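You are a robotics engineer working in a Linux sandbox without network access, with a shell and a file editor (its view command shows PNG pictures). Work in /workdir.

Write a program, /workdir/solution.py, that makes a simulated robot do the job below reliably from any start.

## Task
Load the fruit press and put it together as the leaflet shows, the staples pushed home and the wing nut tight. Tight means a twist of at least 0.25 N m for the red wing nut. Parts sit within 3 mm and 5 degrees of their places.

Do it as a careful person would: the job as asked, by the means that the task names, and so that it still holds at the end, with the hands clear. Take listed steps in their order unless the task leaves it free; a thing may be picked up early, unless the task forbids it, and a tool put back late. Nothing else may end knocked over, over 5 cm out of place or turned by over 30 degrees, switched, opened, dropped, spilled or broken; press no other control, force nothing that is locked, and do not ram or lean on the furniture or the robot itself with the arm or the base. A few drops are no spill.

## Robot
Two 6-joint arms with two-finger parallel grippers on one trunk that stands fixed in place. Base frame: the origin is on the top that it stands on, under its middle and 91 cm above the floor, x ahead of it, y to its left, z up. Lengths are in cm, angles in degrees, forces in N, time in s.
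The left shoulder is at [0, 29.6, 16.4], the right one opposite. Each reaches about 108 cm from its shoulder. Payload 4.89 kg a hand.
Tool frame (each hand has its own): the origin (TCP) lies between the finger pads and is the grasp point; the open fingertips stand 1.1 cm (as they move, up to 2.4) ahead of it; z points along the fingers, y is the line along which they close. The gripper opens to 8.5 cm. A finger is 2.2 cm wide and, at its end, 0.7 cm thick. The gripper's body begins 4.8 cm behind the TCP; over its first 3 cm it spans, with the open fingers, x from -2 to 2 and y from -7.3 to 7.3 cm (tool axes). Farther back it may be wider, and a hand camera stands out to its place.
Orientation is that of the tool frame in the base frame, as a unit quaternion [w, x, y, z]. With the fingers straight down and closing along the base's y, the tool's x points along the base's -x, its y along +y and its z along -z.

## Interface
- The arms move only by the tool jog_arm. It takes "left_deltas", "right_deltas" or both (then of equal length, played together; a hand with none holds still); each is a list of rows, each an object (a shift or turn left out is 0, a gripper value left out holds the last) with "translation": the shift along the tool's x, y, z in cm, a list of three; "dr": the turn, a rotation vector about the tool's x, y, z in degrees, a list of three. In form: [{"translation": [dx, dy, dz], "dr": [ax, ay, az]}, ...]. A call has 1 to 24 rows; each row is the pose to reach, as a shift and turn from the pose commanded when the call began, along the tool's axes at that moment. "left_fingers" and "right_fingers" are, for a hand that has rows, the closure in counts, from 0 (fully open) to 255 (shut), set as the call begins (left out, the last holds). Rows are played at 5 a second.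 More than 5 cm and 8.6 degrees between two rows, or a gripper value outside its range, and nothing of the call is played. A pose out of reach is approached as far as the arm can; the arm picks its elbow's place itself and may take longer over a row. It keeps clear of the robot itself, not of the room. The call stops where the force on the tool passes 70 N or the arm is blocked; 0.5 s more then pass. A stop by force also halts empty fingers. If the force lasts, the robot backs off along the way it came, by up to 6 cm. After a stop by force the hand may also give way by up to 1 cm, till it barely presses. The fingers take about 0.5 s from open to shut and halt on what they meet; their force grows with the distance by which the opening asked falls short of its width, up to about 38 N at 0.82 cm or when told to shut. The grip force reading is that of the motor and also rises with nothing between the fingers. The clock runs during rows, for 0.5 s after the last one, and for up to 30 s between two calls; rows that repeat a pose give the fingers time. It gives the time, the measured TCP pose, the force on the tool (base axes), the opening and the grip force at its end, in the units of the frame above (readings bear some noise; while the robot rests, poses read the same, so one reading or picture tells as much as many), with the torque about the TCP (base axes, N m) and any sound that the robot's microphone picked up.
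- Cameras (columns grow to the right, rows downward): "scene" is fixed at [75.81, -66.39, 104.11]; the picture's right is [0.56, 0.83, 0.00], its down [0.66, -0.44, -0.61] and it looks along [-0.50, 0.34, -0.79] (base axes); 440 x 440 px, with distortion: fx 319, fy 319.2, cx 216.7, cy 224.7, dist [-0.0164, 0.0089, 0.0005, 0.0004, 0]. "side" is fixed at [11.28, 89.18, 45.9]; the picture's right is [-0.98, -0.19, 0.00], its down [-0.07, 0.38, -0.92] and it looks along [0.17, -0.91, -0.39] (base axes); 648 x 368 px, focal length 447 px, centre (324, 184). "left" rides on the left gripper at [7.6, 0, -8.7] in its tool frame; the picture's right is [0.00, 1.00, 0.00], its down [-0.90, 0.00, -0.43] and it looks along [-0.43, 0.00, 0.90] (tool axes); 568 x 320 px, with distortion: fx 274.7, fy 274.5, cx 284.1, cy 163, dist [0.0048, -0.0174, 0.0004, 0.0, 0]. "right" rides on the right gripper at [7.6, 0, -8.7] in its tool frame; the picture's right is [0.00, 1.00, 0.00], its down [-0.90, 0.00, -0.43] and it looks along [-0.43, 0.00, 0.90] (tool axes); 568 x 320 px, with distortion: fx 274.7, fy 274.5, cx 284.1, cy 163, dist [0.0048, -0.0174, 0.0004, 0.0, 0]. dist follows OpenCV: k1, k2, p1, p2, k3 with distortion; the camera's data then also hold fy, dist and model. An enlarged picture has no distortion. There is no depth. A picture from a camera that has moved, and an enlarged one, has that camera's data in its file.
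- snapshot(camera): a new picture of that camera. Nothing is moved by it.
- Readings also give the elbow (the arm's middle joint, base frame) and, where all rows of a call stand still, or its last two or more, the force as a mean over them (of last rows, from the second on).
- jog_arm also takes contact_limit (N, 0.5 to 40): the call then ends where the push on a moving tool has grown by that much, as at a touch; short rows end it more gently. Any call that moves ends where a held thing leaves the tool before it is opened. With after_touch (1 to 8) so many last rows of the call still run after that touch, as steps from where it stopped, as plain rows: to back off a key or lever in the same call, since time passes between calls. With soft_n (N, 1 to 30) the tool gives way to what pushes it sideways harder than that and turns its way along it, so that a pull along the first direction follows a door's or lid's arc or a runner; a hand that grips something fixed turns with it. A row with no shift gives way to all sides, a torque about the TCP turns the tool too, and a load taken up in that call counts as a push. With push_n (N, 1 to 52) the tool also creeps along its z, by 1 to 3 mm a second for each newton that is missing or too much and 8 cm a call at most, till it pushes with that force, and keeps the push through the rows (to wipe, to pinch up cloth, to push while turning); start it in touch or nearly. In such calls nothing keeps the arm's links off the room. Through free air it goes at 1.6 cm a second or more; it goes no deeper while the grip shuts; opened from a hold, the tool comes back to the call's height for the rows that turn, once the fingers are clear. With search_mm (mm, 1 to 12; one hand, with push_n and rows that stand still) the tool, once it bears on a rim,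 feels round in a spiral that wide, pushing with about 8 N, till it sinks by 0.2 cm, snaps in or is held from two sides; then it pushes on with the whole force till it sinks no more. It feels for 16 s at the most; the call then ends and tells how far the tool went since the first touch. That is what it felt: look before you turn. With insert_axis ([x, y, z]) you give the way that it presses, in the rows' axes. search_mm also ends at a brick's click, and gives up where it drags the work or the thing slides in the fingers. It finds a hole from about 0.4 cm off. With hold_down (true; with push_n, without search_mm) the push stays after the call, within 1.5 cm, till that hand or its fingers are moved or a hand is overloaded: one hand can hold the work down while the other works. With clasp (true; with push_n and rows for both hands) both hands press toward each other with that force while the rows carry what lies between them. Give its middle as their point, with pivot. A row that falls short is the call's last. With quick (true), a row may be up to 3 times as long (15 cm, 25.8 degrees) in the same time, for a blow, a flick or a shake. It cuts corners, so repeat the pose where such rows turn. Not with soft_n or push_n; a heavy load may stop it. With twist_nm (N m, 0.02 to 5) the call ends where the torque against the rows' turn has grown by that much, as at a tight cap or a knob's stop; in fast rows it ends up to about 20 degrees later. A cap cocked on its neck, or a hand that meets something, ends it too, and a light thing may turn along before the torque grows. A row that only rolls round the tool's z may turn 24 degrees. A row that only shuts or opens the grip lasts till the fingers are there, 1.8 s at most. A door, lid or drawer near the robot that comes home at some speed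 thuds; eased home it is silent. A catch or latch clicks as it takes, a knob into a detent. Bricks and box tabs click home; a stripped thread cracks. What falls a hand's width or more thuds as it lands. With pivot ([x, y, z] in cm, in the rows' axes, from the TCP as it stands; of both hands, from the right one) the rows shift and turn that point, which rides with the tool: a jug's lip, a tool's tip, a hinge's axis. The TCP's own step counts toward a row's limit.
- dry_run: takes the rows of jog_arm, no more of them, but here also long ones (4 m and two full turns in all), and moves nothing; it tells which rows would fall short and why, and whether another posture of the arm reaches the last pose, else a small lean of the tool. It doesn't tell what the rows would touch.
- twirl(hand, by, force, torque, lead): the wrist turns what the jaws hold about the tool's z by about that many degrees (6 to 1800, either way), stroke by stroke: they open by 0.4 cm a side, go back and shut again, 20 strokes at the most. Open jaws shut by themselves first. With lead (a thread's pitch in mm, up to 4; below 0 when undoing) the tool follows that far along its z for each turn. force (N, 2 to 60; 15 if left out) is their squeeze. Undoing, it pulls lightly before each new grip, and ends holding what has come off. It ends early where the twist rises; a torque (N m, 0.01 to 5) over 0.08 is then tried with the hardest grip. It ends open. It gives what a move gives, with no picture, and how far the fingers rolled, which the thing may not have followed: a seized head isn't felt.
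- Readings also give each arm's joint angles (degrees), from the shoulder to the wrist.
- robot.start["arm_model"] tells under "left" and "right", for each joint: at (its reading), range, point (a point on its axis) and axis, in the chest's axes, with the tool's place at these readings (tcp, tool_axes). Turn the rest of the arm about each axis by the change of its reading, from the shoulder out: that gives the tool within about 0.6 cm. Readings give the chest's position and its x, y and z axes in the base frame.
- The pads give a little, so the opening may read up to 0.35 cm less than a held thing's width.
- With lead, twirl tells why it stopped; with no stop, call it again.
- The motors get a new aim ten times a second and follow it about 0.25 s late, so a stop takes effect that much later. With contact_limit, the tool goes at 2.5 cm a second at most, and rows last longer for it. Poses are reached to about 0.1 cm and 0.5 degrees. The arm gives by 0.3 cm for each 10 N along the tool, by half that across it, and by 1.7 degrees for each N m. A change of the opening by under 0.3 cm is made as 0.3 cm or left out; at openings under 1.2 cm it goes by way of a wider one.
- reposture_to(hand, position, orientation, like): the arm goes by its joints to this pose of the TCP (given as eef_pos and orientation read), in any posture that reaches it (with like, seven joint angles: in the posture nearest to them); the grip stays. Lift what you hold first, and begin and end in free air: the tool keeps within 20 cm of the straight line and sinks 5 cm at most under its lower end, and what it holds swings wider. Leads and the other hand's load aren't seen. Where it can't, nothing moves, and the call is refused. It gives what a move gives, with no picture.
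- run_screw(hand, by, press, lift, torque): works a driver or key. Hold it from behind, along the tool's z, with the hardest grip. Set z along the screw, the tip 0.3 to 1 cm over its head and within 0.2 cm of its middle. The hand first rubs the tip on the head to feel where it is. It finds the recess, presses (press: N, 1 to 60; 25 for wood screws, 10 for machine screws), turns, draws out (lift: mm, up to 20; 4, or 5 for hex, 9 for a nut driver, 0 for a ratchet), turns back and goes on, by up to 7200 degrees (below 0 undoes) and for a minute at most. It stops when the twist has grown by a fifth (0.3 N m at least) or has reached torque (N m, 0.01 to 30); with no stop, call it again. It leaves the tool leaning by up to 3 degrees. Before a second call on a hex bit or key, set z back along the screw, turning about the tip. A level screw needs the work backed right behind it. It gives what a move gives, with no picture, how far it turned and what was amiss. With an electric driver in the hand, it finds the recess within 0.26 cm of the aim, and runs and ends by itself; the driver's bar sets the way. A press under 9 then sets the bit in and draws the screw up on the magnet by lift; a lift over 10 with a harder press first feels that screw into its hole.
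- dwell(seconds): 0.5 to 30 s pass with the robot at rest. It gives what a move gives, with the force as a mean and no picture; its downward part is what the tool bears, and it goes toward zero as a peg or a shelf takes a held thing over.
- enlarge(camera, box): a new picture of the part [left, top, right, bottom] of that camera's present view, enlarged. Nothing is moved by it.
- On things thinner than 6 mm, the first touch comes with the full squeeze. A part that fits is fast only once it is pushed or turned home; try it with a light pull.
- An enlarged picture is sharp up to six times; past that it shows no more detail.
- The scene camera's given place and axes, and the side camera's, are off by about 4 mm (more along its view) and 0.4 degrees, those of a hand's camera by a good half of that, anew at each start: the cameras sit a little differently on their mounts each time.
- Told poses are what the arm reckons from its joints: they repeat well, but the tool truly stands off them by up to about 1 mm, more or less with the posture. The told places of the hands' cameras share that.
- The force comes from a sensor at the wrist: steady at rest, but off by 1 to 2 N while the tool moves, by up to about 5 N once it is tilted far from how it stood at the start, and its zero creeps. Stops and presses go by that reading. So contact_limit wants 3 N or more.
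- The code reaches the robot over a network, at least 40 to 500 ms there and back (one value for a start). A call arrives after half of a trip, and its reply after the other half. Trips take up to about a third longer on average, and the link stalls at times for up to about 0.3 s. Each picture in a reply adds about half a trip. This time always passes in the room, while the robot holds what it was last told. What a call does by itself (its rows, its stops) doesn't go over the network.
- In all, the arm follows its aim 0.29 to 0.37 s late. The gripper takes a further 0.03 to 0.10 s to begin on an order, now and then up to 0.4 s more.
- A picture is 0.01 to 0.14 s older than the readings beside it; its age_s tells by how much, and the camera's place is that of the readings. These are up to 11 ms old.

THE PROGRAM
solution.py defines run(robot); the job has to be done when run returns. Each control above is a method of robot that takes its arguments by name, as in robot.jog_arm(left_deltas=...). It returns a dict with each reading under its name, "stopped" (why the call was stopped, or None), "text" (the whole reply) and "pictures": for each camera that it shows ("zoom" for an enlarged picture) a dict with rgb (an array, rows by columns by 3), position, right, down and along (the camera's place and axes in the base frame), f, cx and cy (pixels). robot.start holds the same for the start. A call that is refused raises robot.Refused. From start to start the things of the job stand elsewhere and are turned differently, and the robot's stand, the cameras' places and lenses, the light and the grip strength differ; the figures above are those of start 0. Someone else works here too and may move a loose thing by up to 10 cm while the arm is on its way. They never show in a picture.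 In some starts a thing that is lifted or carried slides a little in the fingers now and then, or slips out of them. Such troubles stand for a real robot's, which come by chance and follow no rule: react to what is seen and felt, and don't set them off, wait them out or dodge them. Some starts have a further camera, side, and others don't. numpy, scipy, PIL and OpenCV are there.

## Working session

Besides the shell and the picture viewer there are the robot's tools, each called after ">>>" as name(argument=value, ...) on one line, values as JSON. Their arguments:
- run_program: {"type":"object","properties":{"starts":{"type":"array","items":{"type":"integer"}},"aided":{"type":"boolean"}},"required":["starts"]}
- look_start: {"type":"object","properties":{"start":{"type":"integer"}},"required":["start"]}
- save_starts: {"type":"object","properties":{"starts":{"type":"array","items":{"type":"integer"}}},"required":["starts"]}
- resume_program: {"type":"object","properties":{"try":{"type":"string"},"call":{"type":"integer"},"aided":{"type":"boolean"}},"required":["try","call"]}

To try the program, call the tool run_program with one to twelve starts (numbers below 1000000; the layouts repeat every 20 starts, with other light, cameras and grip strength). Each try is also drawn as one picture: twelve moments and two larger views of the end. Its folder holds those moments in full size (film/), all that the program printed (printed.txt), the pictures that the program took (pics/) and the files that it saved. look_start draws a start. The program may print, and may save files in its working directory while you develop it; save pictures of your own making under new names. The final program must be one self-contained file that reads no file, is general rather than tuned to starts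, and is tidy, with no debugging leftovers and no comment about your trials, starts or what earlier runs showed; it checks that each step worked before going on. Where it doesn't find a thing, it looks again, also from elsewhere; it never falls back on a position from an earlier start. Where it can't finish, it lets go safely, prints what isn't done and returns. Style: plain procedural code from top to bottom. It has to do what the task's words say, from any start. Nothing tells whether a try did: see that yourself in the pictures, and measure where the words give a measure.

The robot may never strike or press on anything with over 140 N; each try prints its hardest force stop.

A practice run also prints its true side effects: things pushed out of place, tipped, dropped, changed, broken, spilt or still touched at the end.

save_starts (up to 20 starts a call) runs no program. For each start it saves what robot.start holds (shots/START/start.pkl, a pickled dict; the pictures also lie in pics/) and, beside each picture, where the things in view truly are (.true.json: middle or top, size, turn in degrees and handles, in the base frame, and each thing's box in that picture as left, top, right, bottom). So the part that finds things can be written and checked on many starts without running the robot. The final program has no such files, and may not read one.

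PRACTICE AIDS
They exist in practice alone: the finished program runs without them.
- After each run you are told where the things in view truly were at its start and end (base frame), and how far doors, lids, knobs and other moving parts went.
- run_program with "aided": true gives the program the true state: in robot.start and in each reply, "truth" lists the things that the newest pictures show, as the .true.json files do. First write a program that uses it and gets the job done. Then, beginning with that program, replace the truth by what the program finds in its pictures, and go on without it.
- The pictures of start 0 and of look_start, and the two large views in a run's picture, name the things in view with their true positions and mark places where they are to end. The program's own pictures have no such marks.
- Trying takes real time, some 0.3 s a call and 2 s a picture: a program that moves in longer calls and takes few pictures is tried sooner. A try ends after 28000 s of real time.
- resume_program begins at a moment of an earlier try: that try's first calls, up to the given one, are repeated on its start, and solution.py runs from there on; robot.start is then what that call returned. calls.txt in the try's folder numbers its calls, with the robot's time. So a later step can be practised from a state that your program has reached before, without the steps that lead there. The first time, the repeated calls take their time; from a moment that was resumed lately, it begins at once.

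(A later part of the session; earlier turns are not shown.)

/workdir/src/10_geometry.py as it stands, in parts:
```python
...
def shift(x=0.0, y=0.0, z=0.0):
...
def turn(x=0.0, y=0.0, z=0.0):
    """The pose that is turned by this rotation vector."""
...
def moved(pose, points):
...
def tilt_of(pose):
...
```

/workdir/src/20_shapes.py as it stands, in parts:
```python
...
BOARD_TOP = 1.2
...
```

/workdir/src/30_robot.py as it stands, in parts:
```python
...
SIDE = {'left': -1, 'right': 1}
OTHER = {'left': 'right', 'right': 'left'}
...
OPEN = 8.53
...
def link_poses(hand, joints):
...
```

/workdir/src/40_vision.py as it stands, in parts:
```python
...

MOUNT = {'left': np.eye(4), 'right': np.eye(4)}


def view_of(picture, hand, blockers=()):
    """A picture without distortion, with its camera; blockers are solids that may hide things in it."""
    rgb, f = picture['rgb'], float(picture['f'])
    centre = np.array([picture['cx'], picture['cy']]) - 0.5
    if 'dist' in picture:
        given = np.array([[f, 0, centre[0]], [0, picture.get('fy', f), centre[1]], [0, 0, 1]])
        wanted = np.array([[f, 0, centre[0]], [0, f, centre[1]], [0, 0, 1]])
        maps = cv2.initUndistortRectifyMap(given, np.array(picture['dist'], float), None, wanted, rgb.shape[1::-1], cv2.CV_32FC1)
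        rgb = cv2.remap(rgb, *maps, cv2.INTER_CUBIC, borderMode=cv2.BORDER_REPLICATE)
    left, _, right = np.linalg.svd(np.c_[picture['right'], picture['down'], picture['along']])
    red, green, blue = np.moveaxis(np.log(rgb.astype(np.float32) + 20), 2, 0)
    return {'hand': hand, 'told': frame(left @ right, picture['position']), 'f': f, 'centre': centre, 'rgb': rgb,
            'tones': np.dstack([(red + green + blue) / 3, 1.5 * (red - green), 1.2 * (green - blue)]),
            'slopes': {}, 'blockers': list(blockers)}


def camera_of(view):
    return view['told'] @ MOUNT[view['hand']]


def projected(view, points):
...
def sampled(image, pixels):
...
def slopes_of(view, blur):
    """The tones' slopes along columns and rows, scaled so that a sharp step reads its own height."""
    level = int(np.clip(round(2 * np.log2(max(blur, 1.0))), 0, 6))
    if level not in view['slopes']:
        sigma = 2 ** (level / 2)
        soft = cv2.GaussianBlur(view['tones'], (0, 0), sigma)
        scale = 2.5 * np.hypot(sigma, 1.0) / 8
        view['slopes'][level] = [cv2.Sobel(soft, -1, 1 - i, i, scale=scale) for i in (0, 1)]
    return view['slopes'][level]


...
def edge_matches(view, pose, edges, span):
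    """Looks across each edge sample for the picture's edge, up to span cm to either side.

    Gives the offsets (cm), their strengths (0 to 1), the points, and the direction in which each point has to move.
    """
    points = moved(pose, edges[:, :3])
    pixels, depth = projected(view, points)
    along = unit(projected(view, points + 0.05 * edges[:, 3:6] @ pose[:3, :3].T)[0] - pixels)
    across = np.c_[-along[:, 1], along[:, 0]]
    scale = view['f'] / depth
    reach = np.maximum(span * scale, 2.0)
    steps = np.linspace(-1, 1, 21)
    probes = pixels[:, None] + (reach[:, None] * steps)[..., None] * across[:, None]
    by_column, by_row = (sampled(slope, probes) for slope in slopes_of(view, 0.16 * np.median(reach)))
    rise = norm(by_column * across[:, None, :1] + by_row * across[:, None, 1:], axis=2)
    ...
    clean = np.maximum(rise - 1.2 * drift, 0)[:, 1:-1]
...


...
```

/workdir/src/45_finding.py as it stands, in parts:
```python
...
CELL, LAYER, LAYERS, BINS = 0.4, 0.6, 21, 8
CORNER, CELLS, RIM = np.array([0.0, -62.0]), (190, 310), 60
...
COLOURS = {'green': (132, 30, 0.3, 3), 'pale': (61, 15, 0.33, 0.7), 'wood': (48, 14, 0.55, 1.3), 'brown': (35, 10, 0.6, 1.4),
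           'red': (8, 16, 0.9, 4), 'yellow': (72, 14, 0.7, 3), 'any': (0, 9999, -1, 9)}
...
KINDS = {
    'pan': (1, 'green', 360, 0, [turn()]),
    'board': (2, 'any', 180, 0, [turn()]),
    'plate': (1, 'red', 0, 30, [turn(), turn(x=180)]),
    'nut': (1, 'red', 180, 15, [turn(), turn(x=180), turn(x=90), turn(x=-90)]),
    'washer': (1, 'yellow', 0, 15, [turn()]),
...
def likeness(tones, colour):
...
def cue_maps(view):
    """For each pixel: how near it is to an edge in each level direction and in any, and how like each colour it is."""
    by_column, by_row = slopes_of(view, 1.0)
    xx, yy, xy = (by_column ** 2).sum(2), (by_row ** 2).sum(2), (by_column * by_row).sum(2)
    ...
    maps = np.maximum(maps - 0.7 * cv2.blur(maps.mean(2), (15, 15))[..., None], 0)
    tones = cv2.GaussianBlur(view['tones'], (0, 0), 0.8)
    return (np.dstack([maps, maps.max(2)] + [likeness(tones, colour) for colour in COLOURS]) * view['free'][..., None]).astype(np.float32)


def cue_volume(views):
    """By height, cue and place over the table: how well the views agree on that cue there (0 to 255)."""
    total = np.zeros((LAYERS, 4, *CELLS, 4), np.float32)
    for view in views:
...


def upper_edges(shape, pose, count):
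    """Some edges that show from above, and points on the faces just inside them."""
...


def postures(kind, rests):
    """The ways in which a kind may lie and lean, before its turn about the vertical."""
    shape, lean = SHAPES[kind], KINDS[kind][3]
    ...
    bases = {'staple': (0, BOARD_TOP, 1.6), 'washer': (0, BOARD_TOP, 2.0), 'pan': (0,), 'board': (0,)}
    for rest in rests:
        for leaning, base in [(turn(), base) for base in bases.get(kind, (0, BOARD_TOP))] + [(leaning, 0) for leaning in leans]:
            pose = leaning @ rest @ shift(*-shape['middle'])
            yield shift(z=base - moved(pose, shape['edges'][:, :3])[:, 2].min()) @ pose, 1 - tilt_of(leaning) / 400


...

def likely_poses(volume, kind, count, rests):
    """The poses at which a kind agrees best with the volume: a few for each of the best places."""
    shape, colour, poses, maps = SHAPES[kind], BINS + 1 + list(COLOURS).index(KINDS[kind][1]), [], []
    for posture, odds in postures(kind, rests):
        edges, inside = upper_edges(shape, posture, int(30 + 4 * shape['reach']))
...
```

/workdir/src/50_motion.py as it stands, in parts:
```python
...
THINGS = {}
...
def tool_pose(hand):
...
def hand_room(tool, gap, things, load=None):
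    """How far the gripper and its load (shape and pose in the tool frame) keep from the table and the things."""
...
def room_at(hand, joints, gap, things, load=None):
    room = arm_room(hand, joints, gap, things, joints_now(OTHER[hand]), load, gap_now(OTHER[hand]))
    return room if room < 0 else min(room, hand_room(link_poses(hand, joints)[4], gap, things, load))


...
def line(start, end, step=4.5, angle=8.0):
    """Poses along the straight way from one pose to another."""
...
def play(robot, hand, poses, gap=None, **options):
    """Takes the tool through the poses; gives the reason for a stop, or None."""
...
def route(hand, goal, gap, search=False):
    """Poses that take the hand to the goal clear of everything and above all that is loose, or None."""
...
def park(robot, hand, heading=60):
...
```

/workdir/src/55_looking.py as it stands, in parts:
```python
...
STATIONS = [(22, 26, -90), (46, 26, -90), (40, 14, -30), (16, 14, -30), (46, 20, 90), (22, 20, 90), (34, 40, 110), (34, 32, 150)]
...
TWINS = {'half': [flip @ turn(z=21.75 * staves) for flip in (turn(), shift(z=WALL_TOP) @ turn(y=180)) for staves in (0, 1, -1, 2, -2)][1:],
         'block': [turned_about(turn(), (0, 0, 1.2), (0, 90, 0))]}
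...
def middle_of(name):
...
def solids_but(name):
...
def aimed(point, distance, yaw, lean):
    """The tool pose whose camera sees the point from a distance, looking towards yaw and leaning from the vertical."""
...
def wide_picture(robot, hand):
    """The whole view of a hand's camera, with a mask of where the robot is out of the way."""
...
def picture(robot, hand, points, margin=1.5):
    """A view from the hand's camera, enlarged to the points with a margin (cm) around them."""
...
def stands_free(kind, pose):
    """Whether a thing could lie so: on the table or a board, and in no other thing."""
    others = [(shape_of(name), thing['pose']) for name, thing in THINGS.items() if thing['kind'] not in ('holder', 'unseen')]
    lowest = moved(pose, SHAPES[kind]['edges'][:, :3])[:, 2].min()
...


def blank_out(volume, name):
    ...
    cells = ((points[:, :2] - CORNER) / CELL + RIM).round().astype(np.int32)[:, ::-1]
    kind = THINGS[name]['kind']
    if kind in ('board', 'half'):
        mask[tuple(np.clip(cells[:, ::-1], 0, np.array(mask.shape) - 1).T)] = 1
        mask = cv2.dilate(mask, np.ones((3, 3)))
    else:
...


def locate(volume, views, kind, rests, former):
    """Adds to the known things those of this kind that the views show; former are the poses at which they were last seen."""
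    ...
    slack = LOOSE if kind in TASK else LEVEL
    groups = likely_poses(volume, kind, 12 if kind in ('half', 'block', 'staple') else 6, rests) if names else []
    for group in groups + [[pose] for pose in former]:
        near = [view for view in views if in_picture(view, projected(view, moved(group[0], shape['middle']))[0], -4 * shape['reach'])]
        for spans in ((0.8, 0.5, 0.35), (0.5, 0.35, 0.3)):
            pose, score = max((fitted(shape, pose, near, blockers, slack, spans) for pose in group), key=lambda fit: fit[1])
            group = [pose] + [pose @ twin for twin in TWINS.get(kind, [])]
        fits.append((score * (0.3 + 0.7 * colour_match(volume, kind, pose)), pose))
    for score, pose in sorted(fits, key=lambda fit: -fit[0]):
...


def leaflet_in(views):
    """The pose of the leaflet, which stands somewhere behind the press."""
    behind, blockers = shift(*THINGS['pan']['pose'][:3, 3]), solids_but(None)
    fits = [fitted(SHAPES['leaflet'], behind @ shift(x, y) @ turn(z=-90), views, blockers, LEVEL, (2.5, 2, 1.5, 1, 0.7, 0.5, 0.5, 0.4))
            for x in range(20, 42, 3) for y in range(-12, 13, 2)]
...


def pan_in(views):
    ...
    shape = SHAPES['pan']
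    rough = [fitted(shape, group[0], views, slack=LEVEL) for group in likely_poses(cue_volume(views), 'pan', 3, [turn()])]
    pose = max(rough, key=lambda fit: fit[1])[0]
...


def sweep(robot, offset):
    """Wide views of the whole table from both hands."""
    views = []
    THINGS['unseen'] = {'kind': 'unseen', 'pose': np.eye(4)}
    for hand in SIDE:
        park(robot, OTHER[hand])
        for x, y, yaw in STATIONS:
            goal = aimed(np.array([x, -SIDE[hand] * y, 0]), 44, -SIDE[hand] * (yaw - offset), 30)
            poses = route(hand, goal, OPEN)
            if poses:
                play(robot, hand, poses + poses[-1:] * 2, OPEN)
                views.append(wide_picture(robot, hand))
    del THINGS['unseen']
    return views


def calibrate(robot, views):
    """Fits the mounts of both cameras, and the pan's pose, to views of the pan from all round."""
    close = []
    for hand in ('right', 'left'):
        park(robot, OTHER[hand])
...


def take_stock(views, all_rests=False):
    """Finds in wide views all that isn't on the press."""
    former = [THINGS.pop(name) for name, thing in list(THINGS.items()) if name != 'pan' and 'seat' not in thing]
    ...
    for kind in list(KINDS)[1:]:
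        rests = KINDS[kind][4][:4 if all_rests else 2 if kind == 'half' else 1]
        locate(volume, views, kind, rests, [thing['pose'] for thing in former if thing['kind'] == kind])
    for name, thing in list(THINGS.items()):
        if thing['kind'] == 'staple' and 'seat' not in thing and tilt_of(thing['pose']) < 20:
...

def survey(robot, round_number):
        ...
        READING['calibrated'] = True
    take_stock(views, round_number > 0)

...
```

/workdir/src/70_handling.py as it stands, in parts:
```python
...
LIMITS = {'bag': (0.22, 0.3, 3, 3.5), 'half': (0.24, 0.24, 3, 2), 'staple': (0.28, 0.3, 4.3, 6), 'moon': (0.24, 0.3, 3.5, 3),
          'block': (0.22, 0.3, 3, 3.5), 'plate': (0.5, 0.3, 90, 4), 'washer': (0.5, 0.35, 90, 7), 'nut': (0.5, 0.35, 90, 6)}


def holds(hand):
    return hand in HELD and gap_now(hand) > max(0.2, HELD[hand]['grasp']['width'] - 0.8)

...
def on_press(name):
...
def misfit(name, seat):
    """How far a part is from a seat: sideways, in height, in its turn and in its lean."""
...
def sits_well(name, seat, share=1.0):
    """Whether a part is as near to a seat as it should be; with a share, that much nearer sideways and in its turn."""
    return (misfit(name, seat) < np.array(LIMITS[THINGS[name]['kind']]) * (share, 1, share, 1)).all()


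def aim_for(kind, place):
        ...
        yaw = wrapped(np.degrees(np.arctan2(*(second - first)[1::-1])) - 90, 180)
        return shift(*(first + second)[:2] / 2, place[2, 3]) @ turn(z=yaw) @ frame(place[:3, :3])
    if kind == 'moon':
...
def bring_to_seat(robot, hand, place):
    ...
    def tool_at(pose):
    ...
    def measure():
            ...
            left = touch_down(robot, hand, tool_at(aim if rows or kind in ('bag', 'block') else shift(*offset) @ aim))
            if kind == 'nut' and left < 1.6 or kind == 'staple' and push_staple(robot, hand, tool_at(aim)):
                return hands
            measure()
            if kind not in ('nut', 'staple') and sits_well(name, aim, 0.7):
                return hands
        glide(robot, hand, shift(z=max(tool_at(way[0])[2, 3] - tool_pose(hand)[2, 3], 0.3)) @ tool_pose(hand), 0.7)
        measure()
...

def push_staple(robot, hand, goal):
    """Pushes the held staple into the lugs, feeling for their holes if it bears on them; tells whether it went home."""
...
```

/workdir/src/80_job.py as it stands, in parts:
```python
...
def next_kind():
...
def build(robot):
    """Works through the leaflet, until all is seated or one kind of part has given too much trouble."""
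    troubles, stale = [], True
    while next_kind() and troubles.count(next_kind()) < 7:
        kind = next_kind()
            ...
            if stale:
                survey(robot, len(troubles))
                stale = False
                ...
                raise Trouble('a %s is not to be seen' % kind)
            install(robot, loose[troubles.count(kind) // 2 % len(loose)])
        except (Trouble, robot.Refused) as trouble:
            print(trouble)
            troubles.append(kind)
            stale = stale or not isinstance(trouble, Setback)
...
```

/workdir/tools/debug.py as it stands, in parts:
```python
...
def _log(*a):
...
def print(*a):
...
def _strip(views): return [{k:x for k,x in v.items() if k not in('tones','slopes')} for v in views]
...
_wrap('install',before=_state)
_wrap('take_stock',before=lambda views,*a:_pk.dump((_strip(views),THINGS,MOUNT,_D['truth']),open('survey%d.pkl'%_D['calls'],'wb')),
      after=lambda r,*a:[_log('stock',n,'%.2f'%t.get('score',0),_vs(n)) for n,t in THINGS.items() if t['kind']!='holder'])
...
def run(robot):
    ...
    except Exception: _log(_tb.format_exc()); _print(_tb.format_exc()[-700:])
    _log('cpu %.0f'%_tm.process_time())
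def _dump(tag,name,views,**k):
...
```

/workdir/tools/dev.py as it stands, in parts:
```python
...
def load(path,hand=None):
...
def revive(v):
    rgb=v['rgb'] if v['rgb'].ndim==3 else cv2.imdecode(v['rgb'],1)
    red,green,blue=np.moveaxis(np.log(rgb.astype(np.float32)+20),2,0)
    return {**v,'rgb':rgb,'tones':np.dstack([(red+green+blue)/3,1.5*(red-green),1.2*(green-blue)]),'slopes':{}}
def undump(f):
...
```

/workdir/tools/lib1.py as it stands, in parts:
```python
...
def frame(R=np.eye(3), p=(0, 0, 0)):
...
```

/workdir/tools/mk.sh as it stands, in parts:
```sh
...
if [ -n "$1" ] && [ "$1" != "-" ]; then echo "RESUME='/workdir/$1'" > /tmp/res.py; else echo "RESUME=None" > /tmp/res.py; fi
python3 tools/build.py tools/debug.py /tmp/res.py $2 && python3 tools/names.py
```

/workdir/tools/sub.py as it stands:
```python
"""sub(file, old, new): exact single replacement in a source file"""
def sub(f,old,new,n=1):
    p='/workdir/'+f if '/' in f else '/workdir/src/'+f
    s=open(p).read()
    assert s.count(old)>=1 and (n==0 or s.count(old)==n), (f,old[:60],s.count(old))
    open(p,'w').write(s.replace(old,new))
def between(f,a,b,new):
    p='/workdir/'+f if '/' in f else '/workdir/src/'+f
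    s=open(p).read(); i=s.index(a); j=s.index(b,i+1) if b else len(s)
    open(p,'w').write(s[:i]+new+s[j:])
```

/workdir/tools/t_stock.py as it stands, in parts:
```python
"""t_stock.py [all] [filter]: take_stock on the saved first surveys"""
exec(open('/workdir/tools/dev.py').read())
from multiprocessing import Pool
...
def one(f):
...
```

```bash
cd /workdir; cat > /tmp/e.py <<'E'
exec(open('/workdir/tools/sub.py').read())
sub('40_vision.py',"""    red, green, blue = np.moveaxis(np.log(rgb.astype(np.float32) + 20), 2, 0)
    return {'hand': hand, 'told': frame(left @ right, picture['position']), 'f': f, 'centre': centre, 'rgb': rgb,
            'tones': np.dstack([(red + green + blue) / 3, 1.5 * (red - green), 1.2 * (green - blue)]),
            'slopes': {}, 'blockers': list(blockers)}
""","""    return {'hand': hand, 'told': frame(left @ right, picture['position']), 'f': f, 'centre': centre, 'rgb': rgb,
            'slopes': {}, 'blockers': list(blockers)}


def tones_of(view, blur):
    \"\"\"The picture's brightness and two colour contrasts, on a scale that shade doesn't change.\"\"\"
    red, green, blue = np.moveaxis(np.log(view['rgb'].astype(np.float32) + 20), 2, 0)
    return cv2.GaussianBlur(np.dstack([(red + green + blue) / 3, 1.5 * (red - green), 1.2 * (green - blue)]), (0, 0), blur)
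""")
sub('40_vision.py','''scaled so that a sharp step reads its own height."""''','''scaled so that a sharp step reads its own height in STEP units."""''')
sub('40_vision.py',"""        soft = cv2.GaussianBlur(view['tones'], (0, 0), sigma)
        scale = 2.5 * np.hypot(sigma, 1.0) / 8
        view['slopes'][level] = [cv2.Sobel(soft, -1, 1 - i, i, scale=scale) for i in (0, 1)]
""","""        soft, scale = tones_of(view, sigma), 2.5 * np.hypot(sigma, 1.0) / 8 / STEP
        view['slopes'][level] = [cv2.Sobel(soft, -1, 1 - i, i, scale=scale).round().astype(np.int16) for i in (0, 1)]
""")
sub('40_vision.py',"by_column, by_row = (sampled(slope, probes) for","by_column, by_row = (STEP * sampled(slope, probes) for")
sub('40_vision.py',"MOUNT = {'left': np.eye(4), 'right': np.eye(4)}\n","MOUNT = {'left': np.eye(4), 'right': np.eye(4)}\nSTEP = np.float32(1 / 4000)\n")
sub('45_finding.py',"by_column, by_row = slopes_of(view, 1.0)","by_column, by_row = (STEP * slope for slope in slopes_of(view, 1.0))")
sub('45_finding.py',"""    tones = cv2.GaussianBlur(view['tones'], (0, 0), 0.8)
    return (np.dstack([maps, maps.max(2)] + [likeness(tones, colour) for colour in COLOURS]) * view['free'][..., None]).astype(np.float32)
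""","""    tones = tones_of(view, 0.8)
    return [cv2.convertScaleAbs(cue * view['free'], alpha=255)
            for cue in (*np.moveaxis(maps, 2, 0), maps.max(2), *[likeness(tones, colour) for colour in COLOURS])]
""")
sub('45_finding.py','''and how like each colour it is."""''','''and how like each colour it is (0 to 255)."""''')
between('45_finding.py',"    total = np.zeros((LAYERS, 4","def upper_edges",'''    total = np.zeros((LAYERS, BINS + 1 + len(COLOURS), *CELLS), np.uint16)
    for view in views:
        maps = cue_maps(view)
        lens = np.array([[view['f'], 0, view['centre'][0]], [0, view['f'], view['centre'][1]], [0, 0, 1]])
        for layer in range(LAYERS):
            warp = lens @ inv(camera_of(view))[:3] @ [[0, CELL, CORNER[0]], [CELL, 0, CORNER[1]], [0, 0, layer * LAYER], [0, 0, 1]]
            places = np.tensordot(warp, [*np.indices(CELLS)[::-1], np.ones(CELLS)], 1)
            pixels = cv2.convertMaps(*np.float32(np.clip(places[:2] / np.maximum(places[2], 1), -9, 9999)), cv2.CV_16SC2)
            weight = np.uint16(np.clip((75 - places[2]) / 25, 0, 1) * (places[2] > 5) * 16)
            for cue, sums in zip(maps, total[layer]):
                sums += weight * cv2.remap(cue, *pixels, cv2.INTER_LINEAR)
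    volume = np.zeros((*total.shape[:2], CELLS[0] + 2 * RIM, CELLS[1] + 2 * RIM), np.uint8)
    for cues, sums in zip(volume, total):
        cues[:, RIM:-RIM, RIM:-RIM] = sums / (sums[-1] / np.float32(255) + 8)
    return volume


''')
sub('45_finding.py',"def postures(kind, rests):","def postures(kind, rest):")
sub('45_finding.py','''"""The ways in which a kind may lie and lean, before its turn about the vertical."""''','''"""The ways in which a kind may lie so and lean, before its turn about the vertical."""''')
sub('45_finding.py',"""    for rest in rests:
        for leaning, base in [(turn(), base) for base in bases.get(kind, (0, BOARD_TOP))] + [(leaning, 0) for leaning in leans]:
            pose = leaning @ rest @ shift(*-shape['middle'])
            yield shift(z=base - moved(pose, shape['edges'][:, :3])[:, 2].min()) @ pose, 1 - tilt_of(leaning) / 400
""","""    for leaning, base in [(turn(), base) for base in bases.get(kind, (0, BOARD_TOP))] + [(leaning, 0) for leaning in leans]:
        pose = leaning @ rest @ shift(*-shape['middle'])
        yield shift(z=base - moved(pose, shape['edges'][:, :3])[:, 2].min()) @ pose, 1 - tilt_of(leaning) / 400
""")
sub('45_finding.py',"def likely_poses(volume, kind, count, rests):","def likely_poses(volume, kind, count, rest):")
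sub('45_finding.py',"in postures(kind, rests):","in postures(kind, rest):")
sub('55_looking.py',"'pan', 3, [turn()])","'pan', 3, turn())")
sub('55_looking.py',"def locate(volume, views, kind, rests, former):","def locate(volume, views, kind, former, effort):")
sub('55_looking.py',"""    groups = likely_poses(volume, kind, 12 if kind in ('half', 'block', 'staple') else 6, rests) if names else []
    for group in groups + [[pose] for pose in former]:
""","""    rests = KINDS[kind][4][:4 if effort else 2 if kind == 'half' else 1] if names else []
    count = (10 if kind in ('half', 'block', 'staple') else 5) + 3 * effort
    for group in [group for rest in rests for group in likely_poses(volume, kind, count, rest)] + [[pose] for pose in former]:
""")
sub('55_looking.py',"""            group = [pose] + [pose @ twin for twin in TWINS.get(kind, [])]
""","""            group = [pose] + [pose @ twin for twin in TWINS.get(kind, []) if score > 0.14]
""")
sub('55_looking.py',"def take_stock(views, all_rests=False):","def take_stock(views, effort=0):")
sub('55_looking.py','''"""Finds in wide views all that isn't on the press."""''','''"""Finds in wide views all that isn't on the press; with more effort also what lies in unusual ways."""''')
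sub('55_looking.py',"""        rests = KINDS[kind][4][:4 if all_rests else 2 if kind == 'half' else 1]
        locate(volume, views, kind, rests, [thing['pose'] for thing in former if thing['kind'] == kind])
""","""        locate(volume, views, kind, [thing['pose'] for thing in former if thing['kind'] == kind], effort)
""")
sub('55_looking.py',"take_stock(views, round_number > 0)","take_stock(views, min(round_number, 5))")
sub('55_looking.py',"(2.5, 2, 1.5, 1, 0.7, 0.5, 0.5, 0.4)","(2.2, 2.2, 2.2, 0.8, 0.7, 0.5, 0.5, 0.4)")
sub('tools/dev.py',"""    red,green,blue=np.moveaxis(np.log(rgb.astype(np.float32)+20),2,0)
    return {**v,'rgb':rgb,'tones':np.dstack([(red+green+blue)/3,1.5*(red-green),1.2*(green-blue)]),'slopes':{}}""","    return {**v,'rgb':rgb,'slopes':{}}")
E
python3 /tmp/e.py; cat > /tmp/a.py <<'E'
exec(open('/workdir/tools/t_stock.py').read().split("def one(")[0])
import resource
def rss(): return resource.getrusage(resource.RUSAGE_SELF).ru_maxrss//1024
print(rss())
V,TH,M,T=pickle.load(open('runs/012_start55/survey277.pkl','rb')); THINGS.update(TH); MOUNT.update(M); V=[revive(v) for v in V]; print(rss())
t0=time.time(); leaflet_in(V); print(rss(),time.time()-t0)
t0=time.time(); v=cue_volume(V); print(rss(),time.time()-t0); del v
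t0=time.time(); take_stock(V,1); print(rss(),time.time()-t0,[sorted(v['slopes']) for v in V][:4])
for n,t in THINGS.items(): print(n,middle_of(n),round(t.get('score',0),2))
E
python3 /tmp/a.py
```

```text
87
107
209 15.563897132873535
330 4.1985204219818115
330 50.01266431808472 [[0, 1, 2], [0, 2, 3], [0, 1, 2, 3], [0, 2]]
pan [35.25 -1.49  9.5 ] 0
bag 1 [39.52 -1.42  6.56] 0.78
bag 2 [32.87 -1.43  6.56] 0.77
half 1 [32.47 -1.51  8.17] 0.75
leaflet [64.37 -5.53 13.25] 0
board 1 [36.42 29.46  0.6 ] 0.52
board 2 [ 35.08 -31.48   0.6 ] 0.48
plate [ 19.74 -39.2    2.27] 0.51
nut [ 33.52 -35.09   2.84] 0.5
washer [ 33.53 -41.89   2.3 ] 0.53
staple 1 [26.07 38.55  4.02] 0.47
staple 2 [26.22 33.54  4.02] 0.45
moon 1 [ 29.25 -19.73   2.67] 0.49
moon 2 [ 12.83 -25.52   1.45] 0.43
half 2 [53.91 28.98  5.03] 0.39
block 1 [44.32 16.36  2.39] 0.56
block 2 [19.42 26.6   1.91] 0.53
holder of staple 1 [26.15 38.57  2.53] 0
holder of staple 2 [26.28 33.54  2.52] 0
```

```bash
cd /workdir; cat > /tmp/e.py <<'E'
exec(open('/workdir/tools/sub.py').read())
sub('55_looking.py',"""    behind, blockers = shift(*THINGS['pan']['pose'][:3, 3]), solids_but(None)
""","""    behind, blockers, views = shift(*THINGS['pan']['pose'][:3, 3]), solids_but(None), [{**view, 'slopes': {}} for view in views]
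""")
sub('50_motion.py',"""    return room if room < 0 else min(room, hand_room(link_poses(hand, joints)[4], gap, things, load))""",
"""    return min(room, hand_room(link_poses(hand, joints)[4], gap, things, load))""")
between('55_looking.py',"def sweep(","def calibrate(",'''def sweep(robot, offset):
    """Wide views of the whole table from both hands, which keep well above whatever may be on it."""
    views = []
    for hand in sorted(SIDE, key=lambda hand: -tool_pose(hand)[2, 3]) if THINGS else []:
        park(robot, hand)
    THINGS['unseen'] = {'kind': 'unseen', 'pose': np.eye(4)}
    try:
        for hand in SIDE:
            park(robot, OTHER[hand])
            for x, y, yaw in STATIONS:
                poses = route(hand, aimed(np.array([x, -SIDE[hand] * y, 0]), 44, -SIDE[hand] * (yaw - offset), 30), OPEN)
                if poses:
                    play(robot, hand, poses + poses[-1:] * 2, OPEN)
                    views.append(wide_picture(robot, hand))
    finally:
        del THINGS['unseen']
    return views


''')
sub('55_looking.py',"if thing['kind'] not in ('holder', 'unseen')]","if thing['kind'] != 'holder']")
sub('70_handling.py',"@ turn(z=yaw) @ frame(place[:3, :3])","@ turn(z=0.6 * yaw) @ frame(place[:3, :3])")
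sub('70_handling.py',"""            if kind == 'nut' and left < 1.6 or kind == 'staple' and push_staple(robot, hand, tool_at(aim)):
                return hands
            measure()
            if kind not in ('nut', 'staple') and sits_well(name, aim, 0.7):
                return hands
""","""            if kind == 'nut' and left < 1.6:
                return hands
            if kind == 'staple' and push_staple(robot, hand, tool_at(aim)):
                slide(robot, hand, tool_at(frame(place[:3, :3], on_press(name)[:3, 3])))
                return hands
            measure()
            if kind not in ('nut', 'staple') and sits_well(name, aim, 0.7):
                if kind == 'half':
                    slide(robot, hand, tool_at(aim))
                return hands
""")
sub('70_handling.py',"def push_staple(",'''def slide(robot, hand, goal):
    """Sets the held part right on its seat, without lifting it."""
    goal = shift(z=tool_pose(hand)[2, 3] - goal[2, 3]) @ goal
    play(robot, hand, line(tool_pose(hand), goal, 0.1, 1.5) + [goal], contact_limit=6)


def push_staple(''')
sub('70_handling.py',"""    return (misfit(name, seat) < np.array(LIMITS[THINGS[name]['kind']]) * (share, 1, share, 1)).all()
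""","""    kind = THINGS[name]['kind']
    limits = np.maximum(LIMITS[kind], TOLERANCE if TROUBLES.count(kind) > 1 else 0)
    return (misfit(name, seat) < limits * (share, 1, share, 1)).all()
""")
sub('70_handling.py',"""'washer': (0.5, 0.35, 90, 7), 'nut': (0.5, 0.35, 90, 6)}
""","""'washer': (0.5, 0.35, 90, 7), 'nut': (0.5, 0.35, 90, 6)}
# What the task allows; it has to do where a kind has given trouble more than once.
TOLERANCE = (0.3, 0.3, 5, 5)
TROUBLES = []
""")
sub('80_job.py',"""    troubles, stale = [], True
    while next_kind() and troubles.count(next_kind()) < 7:""","""    stale = True
    while next_kind() and TROUBLES.count(next_kind()) < 7:""")
sub('80_job.py',"len(troubles)","len(TROUBLES)")
sub('80_job.py',"troubles.count(kind)","TROUBLES.count(kind)")
sub('80_job.py',"troubles.append(kind)","TROUBLES.append(kind)")
sub('tools/debug.py',"_log('cpu %.0f'%_tm.process_time())","import resource; _log('cpu %.0f rss %d'%(_tm.process_time(),resource.getrusage(resource.RUSAGE_SELF).ru_maxrss//1024))")
sub('tools/debug.py',"_pk.dump((_strip(views),THINGS","_pk.dump(([{**v,'rgb':cv2.imencode('.png',v['rgb'])[1],'free':v['free'].astype(np.float16)} for v in _strip(views)],THINGS")
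sub('tools/dev.py',"    return {**v,'rgb':rgb,'slopes':{}}","    return {**v,'rgb':rgb,'slopes':{},**({'free':np.float32(v['free'])} if 'free' in v else {})}")
E
python3 /tmp/e.py; rm -rf runs/012_start{45,46,47,48,49,50,53,54,59} runs/00[2345]_*; rm -f runs/00[89]_*/f*.pkl runs/010_*/f*.pkl; du -sh runs; time python3 tools/t_stock.py first 009_start32 010_start20 012_start55 012_start58; tools/mk.sh
```

```text
1.9G	runs
009_32 32s ba24 ha31 st21 mo39 bl37 pl60 wa56 nu53 le00 B[56, 36] 
010_20 30s ba44 ha27 st23 mo39 bl39 pl55 wa51 nu53 le00 B[50, 47] 
012_55 35s ba48 ha35 st43 mo43 bl52 pl50 wa52 nu49 le00 B[51, 39] leaflet 0.5/0(0.00)
012_58 36s ba50 ha32 st25 mo36 bl44 pl56 wa54 nu53 le00 B[49, 43] 
real	1m8.825s
user	2m13.077s
sys	0m0.721s
```

```bash
cd /workdir
(nohup bash -c 'while true; do echo $(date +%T) $(free -m | awk "/Mem/{print \$3}") $(ps -eo rss,comm --sort=-rss | sed -n 2,4p | tr -s " \n" " "); sleep 20; done' > /tmp/mem.log 2>&1 &)
```

```text
(no output)
```

>>> run_program(starts=[45,46,47,48,49,50,53,59], aided=true)

```text
start 45: the program ran to its end; ended at 1242 s after 526 calls; force stops 0; side effects: fpress moon1 is still touched; picture: runs/013_start45/film.png
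truly, at the start (base frame, cm): fruit press pan middle [36.3, 3.9, 9.5], turned -82.0 degrees; press basket half middle [50.7, 42.3, 5.1], turned -9.0 degrees; basket staple middle [22.8, 38.6, 4.0], turned -84.0 degrees; apple pulp bag middle [43.0, -43.4, 2.6], turned -7.0 degrees; half moon board middle [31.7, -15.8, 2.6], turned -17.0 degrees; pressing block middle [45.6, 29.2, 2.4], turned -20.0 degrees; press basket half middle [32.3, 35.1, 5.5], turned -84.0 degrees; basket staple middle [22.3, 43.6, 4.0], turned -84.0 degrees; apple pulp bag middle [13.6, -28.4, 3.0], turned 128.0 degrees; half moon board middle [19.9, -41.1, 2.0], turned -6.0 degrees; pressing block middle [15.9, 5.8, 1.2], turned -146.0 degrees; pressure plate middle [48.9, -30.3, 2.2], turned 101.0 degrees; brass thrust washer middle [31.8, -35.5, 2.2], turned -90.0 degrees; red wing nut middle [31.8, -28.7, 2.7], turned 0.0 degrees; fruit press leaflet middle [63.2, 3.5, 13.3], turned -88.0 degrees; dark press board middle [33.4, -25.1, 1.6], turned -90.0 degrees
truly, at the end (base frame, cm): fruit press pan middle [36.3, 3.9, 9.5], turned -82.0 degrees; press basket half middle [41.1, 4.4, 8.3], turned -83.0 degrees; basket staple middle [36.5, 12.0, 11.7], turned -83.0 degrees; apple pulp bag middle [34.2, 3.6, 6.6], turned 98.0 degrees; half moon board middle [34.2, 3.5, 10.6], turned 98.0 degrees; pressing block middle [45.6, 29.2, 2.4], turned -20.0 degrees; press basket half middle [33.9, 3.6, 8.3], turned 97.0 degrees; basket staple middle [38.5, -4.1, 11.7], turned 98.0 degrees; apple pulp bag middle [40.9, 4.5, 6.6], turned -82.0 degrees; half moon board middle [20.4, -41.1, 39.9], turned -18.0 degrees; pressing block middle [15.9, 5.8, 1.2], turned -146.0 degrees; pressure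 plate middle [48.9, -30.3, 2.2], turned 101.0 degrees; brass thrust washer middle [31.8, -35.5, 2.2], turned -90.0 degrees; red wing nut middle [31.8, -28.7, 2.7], turned 0.0 degrees
[130] the bag 2 has turned too far in the fingers
[163] the bag 2 has turned too far in the fingers
[226] the left arm fell short
[508] the moon 2 is not to be seen in the fingers
[510] the moon 2 is not to be seen in the fingers
[512] the moon 2 is not to be seen in the fingers
[514] the moon 2 is not to be seen in the fingers
[516] the moon 2 is not to be seen in the fingers
[518] the moon 2 is not to be seen in the fingers
[520] the moon 2 is not to be seen in the fingers
[522] the moon 2 is not to be seen in the fingers
[524] the moon 2 is not to be seen in the fingers
[526] the moon 2 is not to be seen in the fingers
[526] not done: moon, block, plate, washer, nut

start 46: the program ran to its end; ended at 2157 s after 931 calls; force stops 0; side effects: none; picture: runs/013_start46/film.png
truly, at the start (base frame, cm): fruit press pan middle [30.0, 3.5, 9.5], turned -90.0 degrees; press basket half middle [45.6, 40.4, 5.2], turned 143.0 degrees; basket staple middle [20.1, 39.1, 4.0], turned -86.0 degrees; apple pulp bag middle [41.1, -15.0, 3.8], turned 59.0 degrees; half moon board middle [19.8, -18.3, 2.6], turned 176.0 degrees; pressing block middle [26.5, 50.5, 1.2], turned 104.0 degrees; press basket half middle [29.4, 35.2, 5.5], turned -86.0 degrees; basket staple middle [19.7, 44.1, 4.0], turned -86.0 degrees; apple pulp bag middle [31.9, -19.5, 3.8], turned -90.0 degrees; half moon board middle [9.1, -29.1, 1.4], turned -176.0 degrees; pressing block middle [40.7, 22.6, 2.4], turned -165.0 degrees; pressure plate middle [48.6, -30.8, 1.8], turned 59.0 degrees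; brass thrust washer middle [28.5, -36.9, 2.2], turned -90.0 degrees; red wing nut middle [28.5, -30.1, 2.7], turned 0.0 degrees; fruit press leaflet middle [59.2, 4.9, 13.3], turned -89.0 degrees; tulip bunch middle [96.1, 3.5, 21.7], turned -90.0 degrees
truly, at the end (base frame, cm): fruit press pan middle [30.0, 3.5, 9.5], turned -90.0 degrees; press basket half middle [34.8, 3.5, 8.3], turned -90.0 degrees; basket staple middle [31.2, 11.7, 11.7], turned 90.0 degrees; apple pulp bag middle [34.5, 3.5, 6.6], turned -89.0 degrees; half moon board middle [34.7, 3.6, 10.6], turned -89.0 degrees; pressing block middle [31.2, 1.0, 13.2], turned -90.0 degrees; press basket half middle [27.6, 3.5, 8.3], turned 90.0 degrees; basket staple middle [31.2, -4.7, 11.7], turned 91.0 degrees; apple pulp bag middle [27.8, 3.5, 6.6], turned 89.0 degrees; half moon board middle [27.8, 3.4, 10.6], turned 90.0 degrees; pressing block middle [31.1, 5.7, 13.2], turned -89.0 degrees; pressure plate middle [31.2, 3.5, 15.6], turned 66.0 degrees; brass thrust washer middle [28.6, -36.9, 2.2], turned -90.0 degrees; red wing nut middle [28.5, -30.1, 2.7], turned 0.0 degrees
[495] the block 2 does not sit well
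[594] the fingers did not close on the washer as they should
[647] the fingers did not close on the washer as they should
[707] the fingers did not close on the washer as they should
[764] the fingers did not close on the washer as they should
[820] the fingers did not close on the washer as they should
[870] the left arm fell short
[927] the fingers did not close on the washer as they should
[931] not done: washer, nut

start 47: the program ran to its end; ended at 1785 s after 895 calls; force stops 0; side effects: none; picture: runs/013_start47/film.png
truly, at the start (base frame, cm): fruit press pan middle [32.3, -3.6, 9.5], turned -95.0 degrees; press basket half middle [47.9, 28.5, 5.5], turned 90.0 degrees; basket staple middle [25.4, 31.6, 4.0], turned -88.0 degrees; apple pulp bag middle [12.6, -11.2, 2.6], turned 123.0 degrees; half moon board middle [44.1, -26.4, 2.6], turned 76.0 degrees; pressing block middle [16.0, 12.6, 1.2], turned 9.0 degrees; press basket half middle [34.6, 27.4, 5.5], turned -88.0 degrees; basket staple middle [25.2, 36.6, 4.0], turned -88.0 degrees; apple pulp bag middle [26.8, -48.8, 2.6], turned 6.0 degrees; half moon board middle [13.7, -26.9, 1.4], turned 174.0 degrees; pressing block middle [18.5, 26.3, 2.0], turned -67.0 degrees; pressure plate middle [45.5, -46.7, 2.1], turned 142.0 degrees; brass thrust washer middle [33.5, -41.9, 2.2], turned -90.0 degrees; red wing nut middle [33.5, -35.1, 2.7], turned 0.0 degrees; fruit press leaflet middle [64.0, -3.3, 13.3], turned -91.0 degrees; tulip bunch middle [101.1, -1.5, 21.7], turned -90.0 degrees
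truly, at the end (base frame, cm): fruit press pan middle [32.3, -3.6, 9.5], turned -95.0 degrees; press basket half middle [37.1, -4.1, 8.3], turned -94.0 degrees; basket staple middle [32.9, -11.8, 11.7], turned -95.0 degrees; apple pulp bag middle [30.1, -3.4, 6.6], turned 85.0 degrees; half moon board middle [37.0, -4.0, 10.6], turned -95.0 degrees; pressing block middle [33.5, -6.1, 13.2], turned 86.0 degrees; press basket half middle [29.9, -3.4, 8.3], turned 86.0 degrees; basket staple middle [34.2, 4.3, 11.7], turned -95.0 degrees; apple pulp bag middle [36.9, -4.0, 6.6], turned -95.0 degrees; half moon board middle [30.1, -3.5, 10.6], turned 86.0 degrees; pressing block middle [33.7, -1.4, 13.2], turned -94.0 degrees; pressure plate middle [33.5, -3.7, 15.6], turned 47.0 degrees; brass thrust washer middle [33.6, -3.8, 17.0], turned 59.0 degrees; red wing nut middle [33.5, -3.7, 18.7], turned -61.0 degrees
[424] the fingers did not close on the block 1 as they should
[655] the right hand was stopped lifting the nut
[716] the right arm fell short
[895] the press is put together

start 48: the program ran to its end; ended at 1386 s after 720 calls; force stops 0; side effects: none; picture: runs/013_start48/film.png
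truly, at the start (base frame, cm): fruit press pan middle [37.0, -0.5, 9.5], turned -89.0 degrees; press basket half middle [53.8, 25.5, 5.3], turned -180.0 degrees; basket staple middle [24.6, 32.4, 4.0], turned -92.0 degrees; apple pulp bag middle [45.4, -24.5, 3.8], turned -90.0 degrees; half moon board middle [30.0, -23.0, 2.6], turned -137.0 degrees; pressing block middle [14.2, 7.7, 1.2], turned 1.0 degrees; press basket half middle [33.6, 27.6, 5.5], turned -92.0 degrees; basket staple middle [24.8, 37.4, 4.0], turned -92.0 degrees; apple pulp bag middle [22.2, -43.7, 3.8], turned -20.0 degrees; half moon board middle [14.2, -20.0, 1.4], turned 106.0 degrees; pressing block middle [17.4, 21.2, 2.0], turned -123.0 degrees; pressure plate middle [46.3, -37.0, 2.4], turned -80.0 degrees; brass thrust washer middle [33.5, -41.9, 2.2], turned -90.0 degrees; red wing nut middle [33.5, -35.1, 2.7], turned 0.0 degrees; fruit press leaflet middle [62.0, -0.1, 13.3], turned -88.0 degrees; dark press board middle [35.0, -31.5, 1.6], turned -90.0 degrees
truly, at the end (base frame, cm): fruit press pan middle [37.0, -0.5, 9.5], turned -89.0 degrees; press basket half middle [34.5, -0.5, 8.3], turned 91.0 degrees; basket staple middle [38.3, -8.6, 11.7], turned -88.0 degrees; apple pulp bag middle [34.8, -0.5, 6.6], turned 91.0 degrees; half moon board middle [34.6, -0.5, 10.6], turned 92.0 degrees; pressing block middle [38.1, 1.8, 13.2], turned 92.0 degrees; press basket half middle [41.8, -0.4, 8.3], turned -89.0 degrees; basket staple middle [38.0, 7.7, 11.7], turned -88.0 degrees; apple pulp bag middle [41.6, -0.4, 6.6], turned -89.0 degrees; half moon board middle [41.6, -0.3, 10.6], turned -88.0 degrees; pressing block middle [38.2, -2.7, 13.2], turned 92.0 degrees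; pressure plate middle [38.2, -0.5, 15.6], turned -169.0 degrees; brass thrust washer middle [38.1, -0.4, 17.0], turned 150.0 degrees; red wing nut middle [38.2, -0.5, 18.7], turned -91.0 degrees
truly, parts that move: island near top drawer slides from 0 (shut) to 482 (open) mm: 0 at the start, 0 to 0 on the way, 0 at the end
[720] the press is put together

start 49: the program ran to its end; ended at 1536 s after 835 calls; force stops 0; side effects: none; picture: runs/013_start49/film.png
truly, at the start (base frame, cm): fruit press pan middle [37.6, 6.7, 9.5], turned -91.0 degrees; press basket half middle [46.7, 37.9, 5.5], turned -127.0 degrees; basket staple middle [25.2, 39.3, 4.0], turned -95.0 degrees; apple pulp bag middle [18.2, -26.9, 3.1], turned 84.0 degrees; half moon board middle [27.5, -14.0, 2.6], turned 103.0 degrees; pressing block middle [16.9, 9.3, 1.2], turned -1.0 degrees; press basket half middle [34.0, 34.1, 5.5], turned -95.0 degrees; basket staple middle [25.6, 44.3, 4.0], turned -95.0 degrees; apple pulp bag middle [44.0, -26.8, 3.8], turned 85.0 degrees; half moon board middle [21.7, -39.0, 2.2], turned -13.0 degrees; pressing block middle [15.6, -1.9, 1.2], turned 60.0 degrees; pressure plate middle [53.0, -23.3, 1.9], turned -178.0 degrees; brass thrust washer middle [34.4, -34.4, 2.2], turned -89.0 degrees; red wing nut middle [34.4, -27.6, 2.7], turned 1.0 degrees; fruit press leaflet middle [62.7, 4.6, 13.3], turned -91.0 degrees; dark press board middle [35.8, -24.0, 1.6], turned -89.0 degrees
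truly, at the end (base frame, cm): fruit press pan middle [37.6, 6.7, 9.5], turned -91.0 degrees; press basket half middle [42.5, 6.7, 8.3], turned -91.0 degrees; basket staple middle [39.0, 14.9, 11.7], turned 91.0 degrees; half moon board middle [42.2, 6.8, 10.6], turned -90.0 degrees; pressing block middle [38.8, 4.4, 13.2], turned 90.0 degrees; press basket half middle [35.3, 6.7, 8.3], turned 89.0 degrees; basket staple middle [38.7, -1.4, 11.7], turned 91.0 degrees; apple pulp bag middle [42.2, 6.7, 6.6], turned -90.0 degrees; half moon board middle [35.4, 6.6, 10.6], turned 90.0 degrees; pressing block middle [38.8, 9.0, 13.2], turned 91.0 degrees; pressure plate middle [38.9, 6.7, 15.6], turned 93.0 degrees; brass thrust washer middle [38.9, 6.7, 17.0], turned 121.0 degrees; red wing nut middle [38.8, 6.7, 18.7], turned 4.0 degrees
truly, parts that move: island near top drawer slides from 0 (shut) to 482 (open) mm: 0 at the start, 0 to 0 on the way, 0 at the end
[394] the fingers did not close on the moon 2 as they should
[532] the block 1 does not sit well
[835] the press is put together

start 50: the program ran to its end; ended at 1260 s after 596 calls; force stops 0; side effects: none; picture: runs/013_start50/film.png
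truly, at the start (base frame, cm): fruit press pan middle [32.5, -1.7, 9.5], turned -92.0 degrees; press basket half middle [43.7, 33.5, 5.5], turned -81.0 degrees; basket staple middle [23.6, 34.7, 4.0], turned -81.0 degrees; apple pulp bag middle [44.7, -20.6, 3.8], turned -77.0 degrees; half moon board middle [33.3, -22.9, 2.6], turned -50.0 degrees; pressing block middle [32.5, 48.4, 1.1], turned 18.0 degrees; press basket half middle [33.3, 31.8, 5.5], turned -81.0 degrees; basket staple middle [22.8, 39.6, 4.0], turned -81.0 degrees; apple pulp bag middle [16.2, -20.7, 2.6], turned -153.0 degrees; half moon board middle [23.1, -41.1, 2.6], turned -114.0 degrees; pressing block middle [41.9, 20.1, 2.4], turned 89.0 degrees; pressure plate middle [42.7, -47.7, 1.9], turned -175.0 degrees; brass thrust washer middle [34.4, -41.8, 2.2], turned -91.0 degrees; red wing nut middle [34.5, -35.0, 2.7], turned -1.0 degrees; beech press board middle [34.2, 31.9, 1.9], turned -81.0 degrees; dark press board middle [36.0, -31.4, 1.6], turned -91.0 degrees
truly, at the end (base frame, cm): fruit press pan middle [32.5, -1.7, 9.5], turned -92.0 degrees; press basket half middle [37.2, -1.9, 8.3], turned -92.0 degrees; basket staple middle [33.3, -10.0, 11.7], turned 91.0 degrees; apple pulp bag middle [37.1, -1.9, 6.6], turned -92.0 degrees; half moon board middle [33.3, -22.9, 2.6], turned -50.0 degrees; pressing block middle [32.5, 48.4, 1.1], turned 18.0 degrees; press basket half middle [30.1, -1.7, 8.3], turned 87.0 degrees; basket staple middle [34.0, 6.3, 11.7], turned 89.0 degrees; apple pulp bag middle [30.4, -1.6, 6.6], turned 87.0 degrees; half moon board middle [23.1, -41.1, 2.6], turned -114.0 degrees; pressing block middle [41.9, 20.1, 2.4], turned 89.0 degrees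; pressure plate middle [42.7, -47.7, 1.9], turned -175.0 degrees; brass thrust washer middle [34.4, -41.8, 2.2], turned -91.0 degrees; red wing nut middle [34.5, -35.0, 2.7], turned -1.0 degrees
truly, parts that move: island near top drawer slides from 0 (shut) to 482 (open) mm: 0 at the start, 0 to 0 on the way, 0 at the end
[282] the fingers did not close on the staple 2 as they should
[378] the staple 2 does not sit well
[420] the staple 2 does not sit well
[465] the staple 2 does not sit well
[506] the staple 2 does not sit well
[549] the staple 2 does not sit well
[592] the staple 2 does not sit well
[596] not done: staple, moon, block, plate, washer, nut

start 53: the program ran to its end; ended at 1300 s after 716 calls; force stops 0; side effects: none; picture: runs/013_start53/film.png
truly, at the start (base frame, cm): fruit press pan middle [37.8, -1.5, 9.5], turned -84.0 degrees; press basket half middle [57.2, 36.4, 3.3], turned -18.0 degrees; basket staple middle [26.6, 33.3, 4.0], turned -89.0 degrees; apple pulp bag middle [46.8, -22.2, 3.8], turned -118.0 degrees; half moon board middle [15.3, -13.9, 1.4], turned -74.0 degrees; pressing block middle [25.5, 16.5, 2.4], turned -41.0 degrees; press basket half middle [35.8, 29.0, 5.5], turned -89.0 degrees; basket staple middle [26.5, 38.3, 4.0], turned -89.0 degrees; apple pulp bag middle [54.5, -38.5, 3.3], turned -10.0 degrees; half moon board middle [30.8, -23.9, 2.6], turned -53.0 degrees; pressing block middle [21.9, 47.0, 1.2], turned 91.0 degrees; pressure plate middle [16.5, -28.0, 1.2], turned -107.0 degrees; brass thrust washer middle [34.2, -40.9, 2.2], turned -93.0 degrees; red wing nut middle [34.5, -34.1, 2.7], turned -3.0 degrees; fruit press leaflet middle [63.0, -1.5, 13.3], turned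 -90.0 degrees; dark press board middle [36.1, -30.6, 1.6], turned -93.0 degrees
truly, at the end (base frame, cm): fruit press pan middle [37.8, -1.5, 9.5], turned -84.0 degrees; press basket half middle [42.5, -1.0, 8.3], turned -84.0 degrees; basket staple middle [39.9, -9.5, 11.7], turned 95.0 degrees; apple pulp bag middle [35.7, -1.6, 6.6], turned 96.0 degrees; half moon board middle [35.5, -1.7, 10.6], turned 96.0 degrees; pressing block middle [39.3, -3.6, 13.2], turned 97.0 degrees; press basket half middle [35.4, -1.7, 8.3], turned 96.0 degrees; basket staple middle [38.2, 6.7, 11.7], turned 95.0 degrees; apple pulp bag middle [42.3, -1.1, 6.6], turned -84.0 degrees; half moon board middle [42.5, -0.9, 10.6], turned -83.0 degrees; pressing block middle [38.7, 0.9, 13.2], turned -84.0 degrees; pressure plate middle [39.0, -1.3, 15.6], turned -127.0 degrees; brass thrust washer middle [39.0, -1.3, 17.0], turned 124.0 degrees; red wing nut middle [39.0, -1.4, 18.7], turned -11.0 degrees
truly, parts that move: island near top drawer slides from 0 (shut) to 482 (open) mm: 0 at the start, 0 to 0 on the way, 0 at the end
[716] the press is put together

start 59: the program ran to its end; ended at 921 s after 406 calls; force stops 0; side effects: none; picture: runs/013_start59/film.png
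truly, at the start (base frame, cm): fruit press pan middle [34.5, 4.7, 9.5], turned -87.0 degrees; press basket half middle [49.8, 36.1, 5.2], turned 173.0 degrees; basket staple middle [25.6, 40.2, 4.0], turned -89.0 degrees; apple pulp bag middle [45.7, -14.9, 3.8], turned 65.0 degrees; half moon board middle [14.7, 3.2, 1.4], turned 127.0 degrees; pressing block middle [35.6, 48.8, 2.4], turned 93.0 degrees; press basket half middle [34.7, 35.8, 5.5], turned -89.0 degrees; basket staple middle [25.5, 45.2, 4.0], turned -89.0 degrees; apple pulp bag middle [36.0, -17.3, 3.8], turned -98.0 degrees; half moon board middle [25.6, -16.1, 2.6], turned 25.0 degrees; pressing block middle [19.0, 35.8, 1.2], turned -174.0 degrees; pressure plate middle [18.2, -33.9, 2.4], turned -21.0 degrees; brass thrust washer middle [30.2, -34.0, 2.2], turned -98.0 degrees; red wing nut middle [31.1, -27.3, 2.7], turned -8.0 degrees; fruit press leaflet middle [63.5, 3.6, 13.3], turned -89.0 degrees; beech press board middle [35.6, 35.8, 1.9], turned -89.0 degrees
truly, at the end (base frame, cm): fruit press pan middle [34.5, 4.7, 9.5], turned -87.0 degrees; press basket half middle [32.2, 4.5, 8.3], turned 92.0 degrees; basket staple middle [35.4, 12.9, 11.7], turned -87.0 degrees; apple pulp bag middle [32.4, 4.5, 6.6], turned 93.0 degrees; half moon board middle [14.7, 3.2, 1.4], turned 127.0 degrees; pressing block middle [35.6, 48.8, 2.4], turned 93.0 degrees; press basket half middle [39.4, 4.8, 8.3], turned -88.0 degrees; basket staple middle [36.0, -3.4, 11.7], turned -87.0 degrees; apple pulp bag middle [39.1, 4.9, 6.6], turned -87.0 degrees; half moon board middle [25.6, -16.1, 2.6], turned 25.0 degrees; pressing block middle [19.0, 35.8, 1.2], turned -174.0 degrees; pressure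 plate middle [18.2, -33.9, 2.4], turned -21.0 degrees; brass thrust washer middle [30.2, -34.0, 2.2], turned -98.0 degrees; red wing nut middle [31.1, -27.3, 2.7], turned -8.0 degrees; fruit press leaflet middle [63.5, 3.6, 13.3], turned -89.0 degrees; beech press board middle [35.6, 35.8, 1.9], turned -89.0 degrees
[184] a half is not to be seen
[357] there is no clear way for the left arm
[406] there is no clear way for the left arm
[406] there is no clear way for the left arm
[406] there is no clear way for the left arm
[406] there is no clear way for the left arm
[406] there is no clear way for the left arm
[406] there is no clear way for the left arm
[406] there is no clear way for the left arm
[406] there is no clear way for the left arm
[406] there is no clear way for the left arm
[406] not done: moon, block, plate, washer, nut
```

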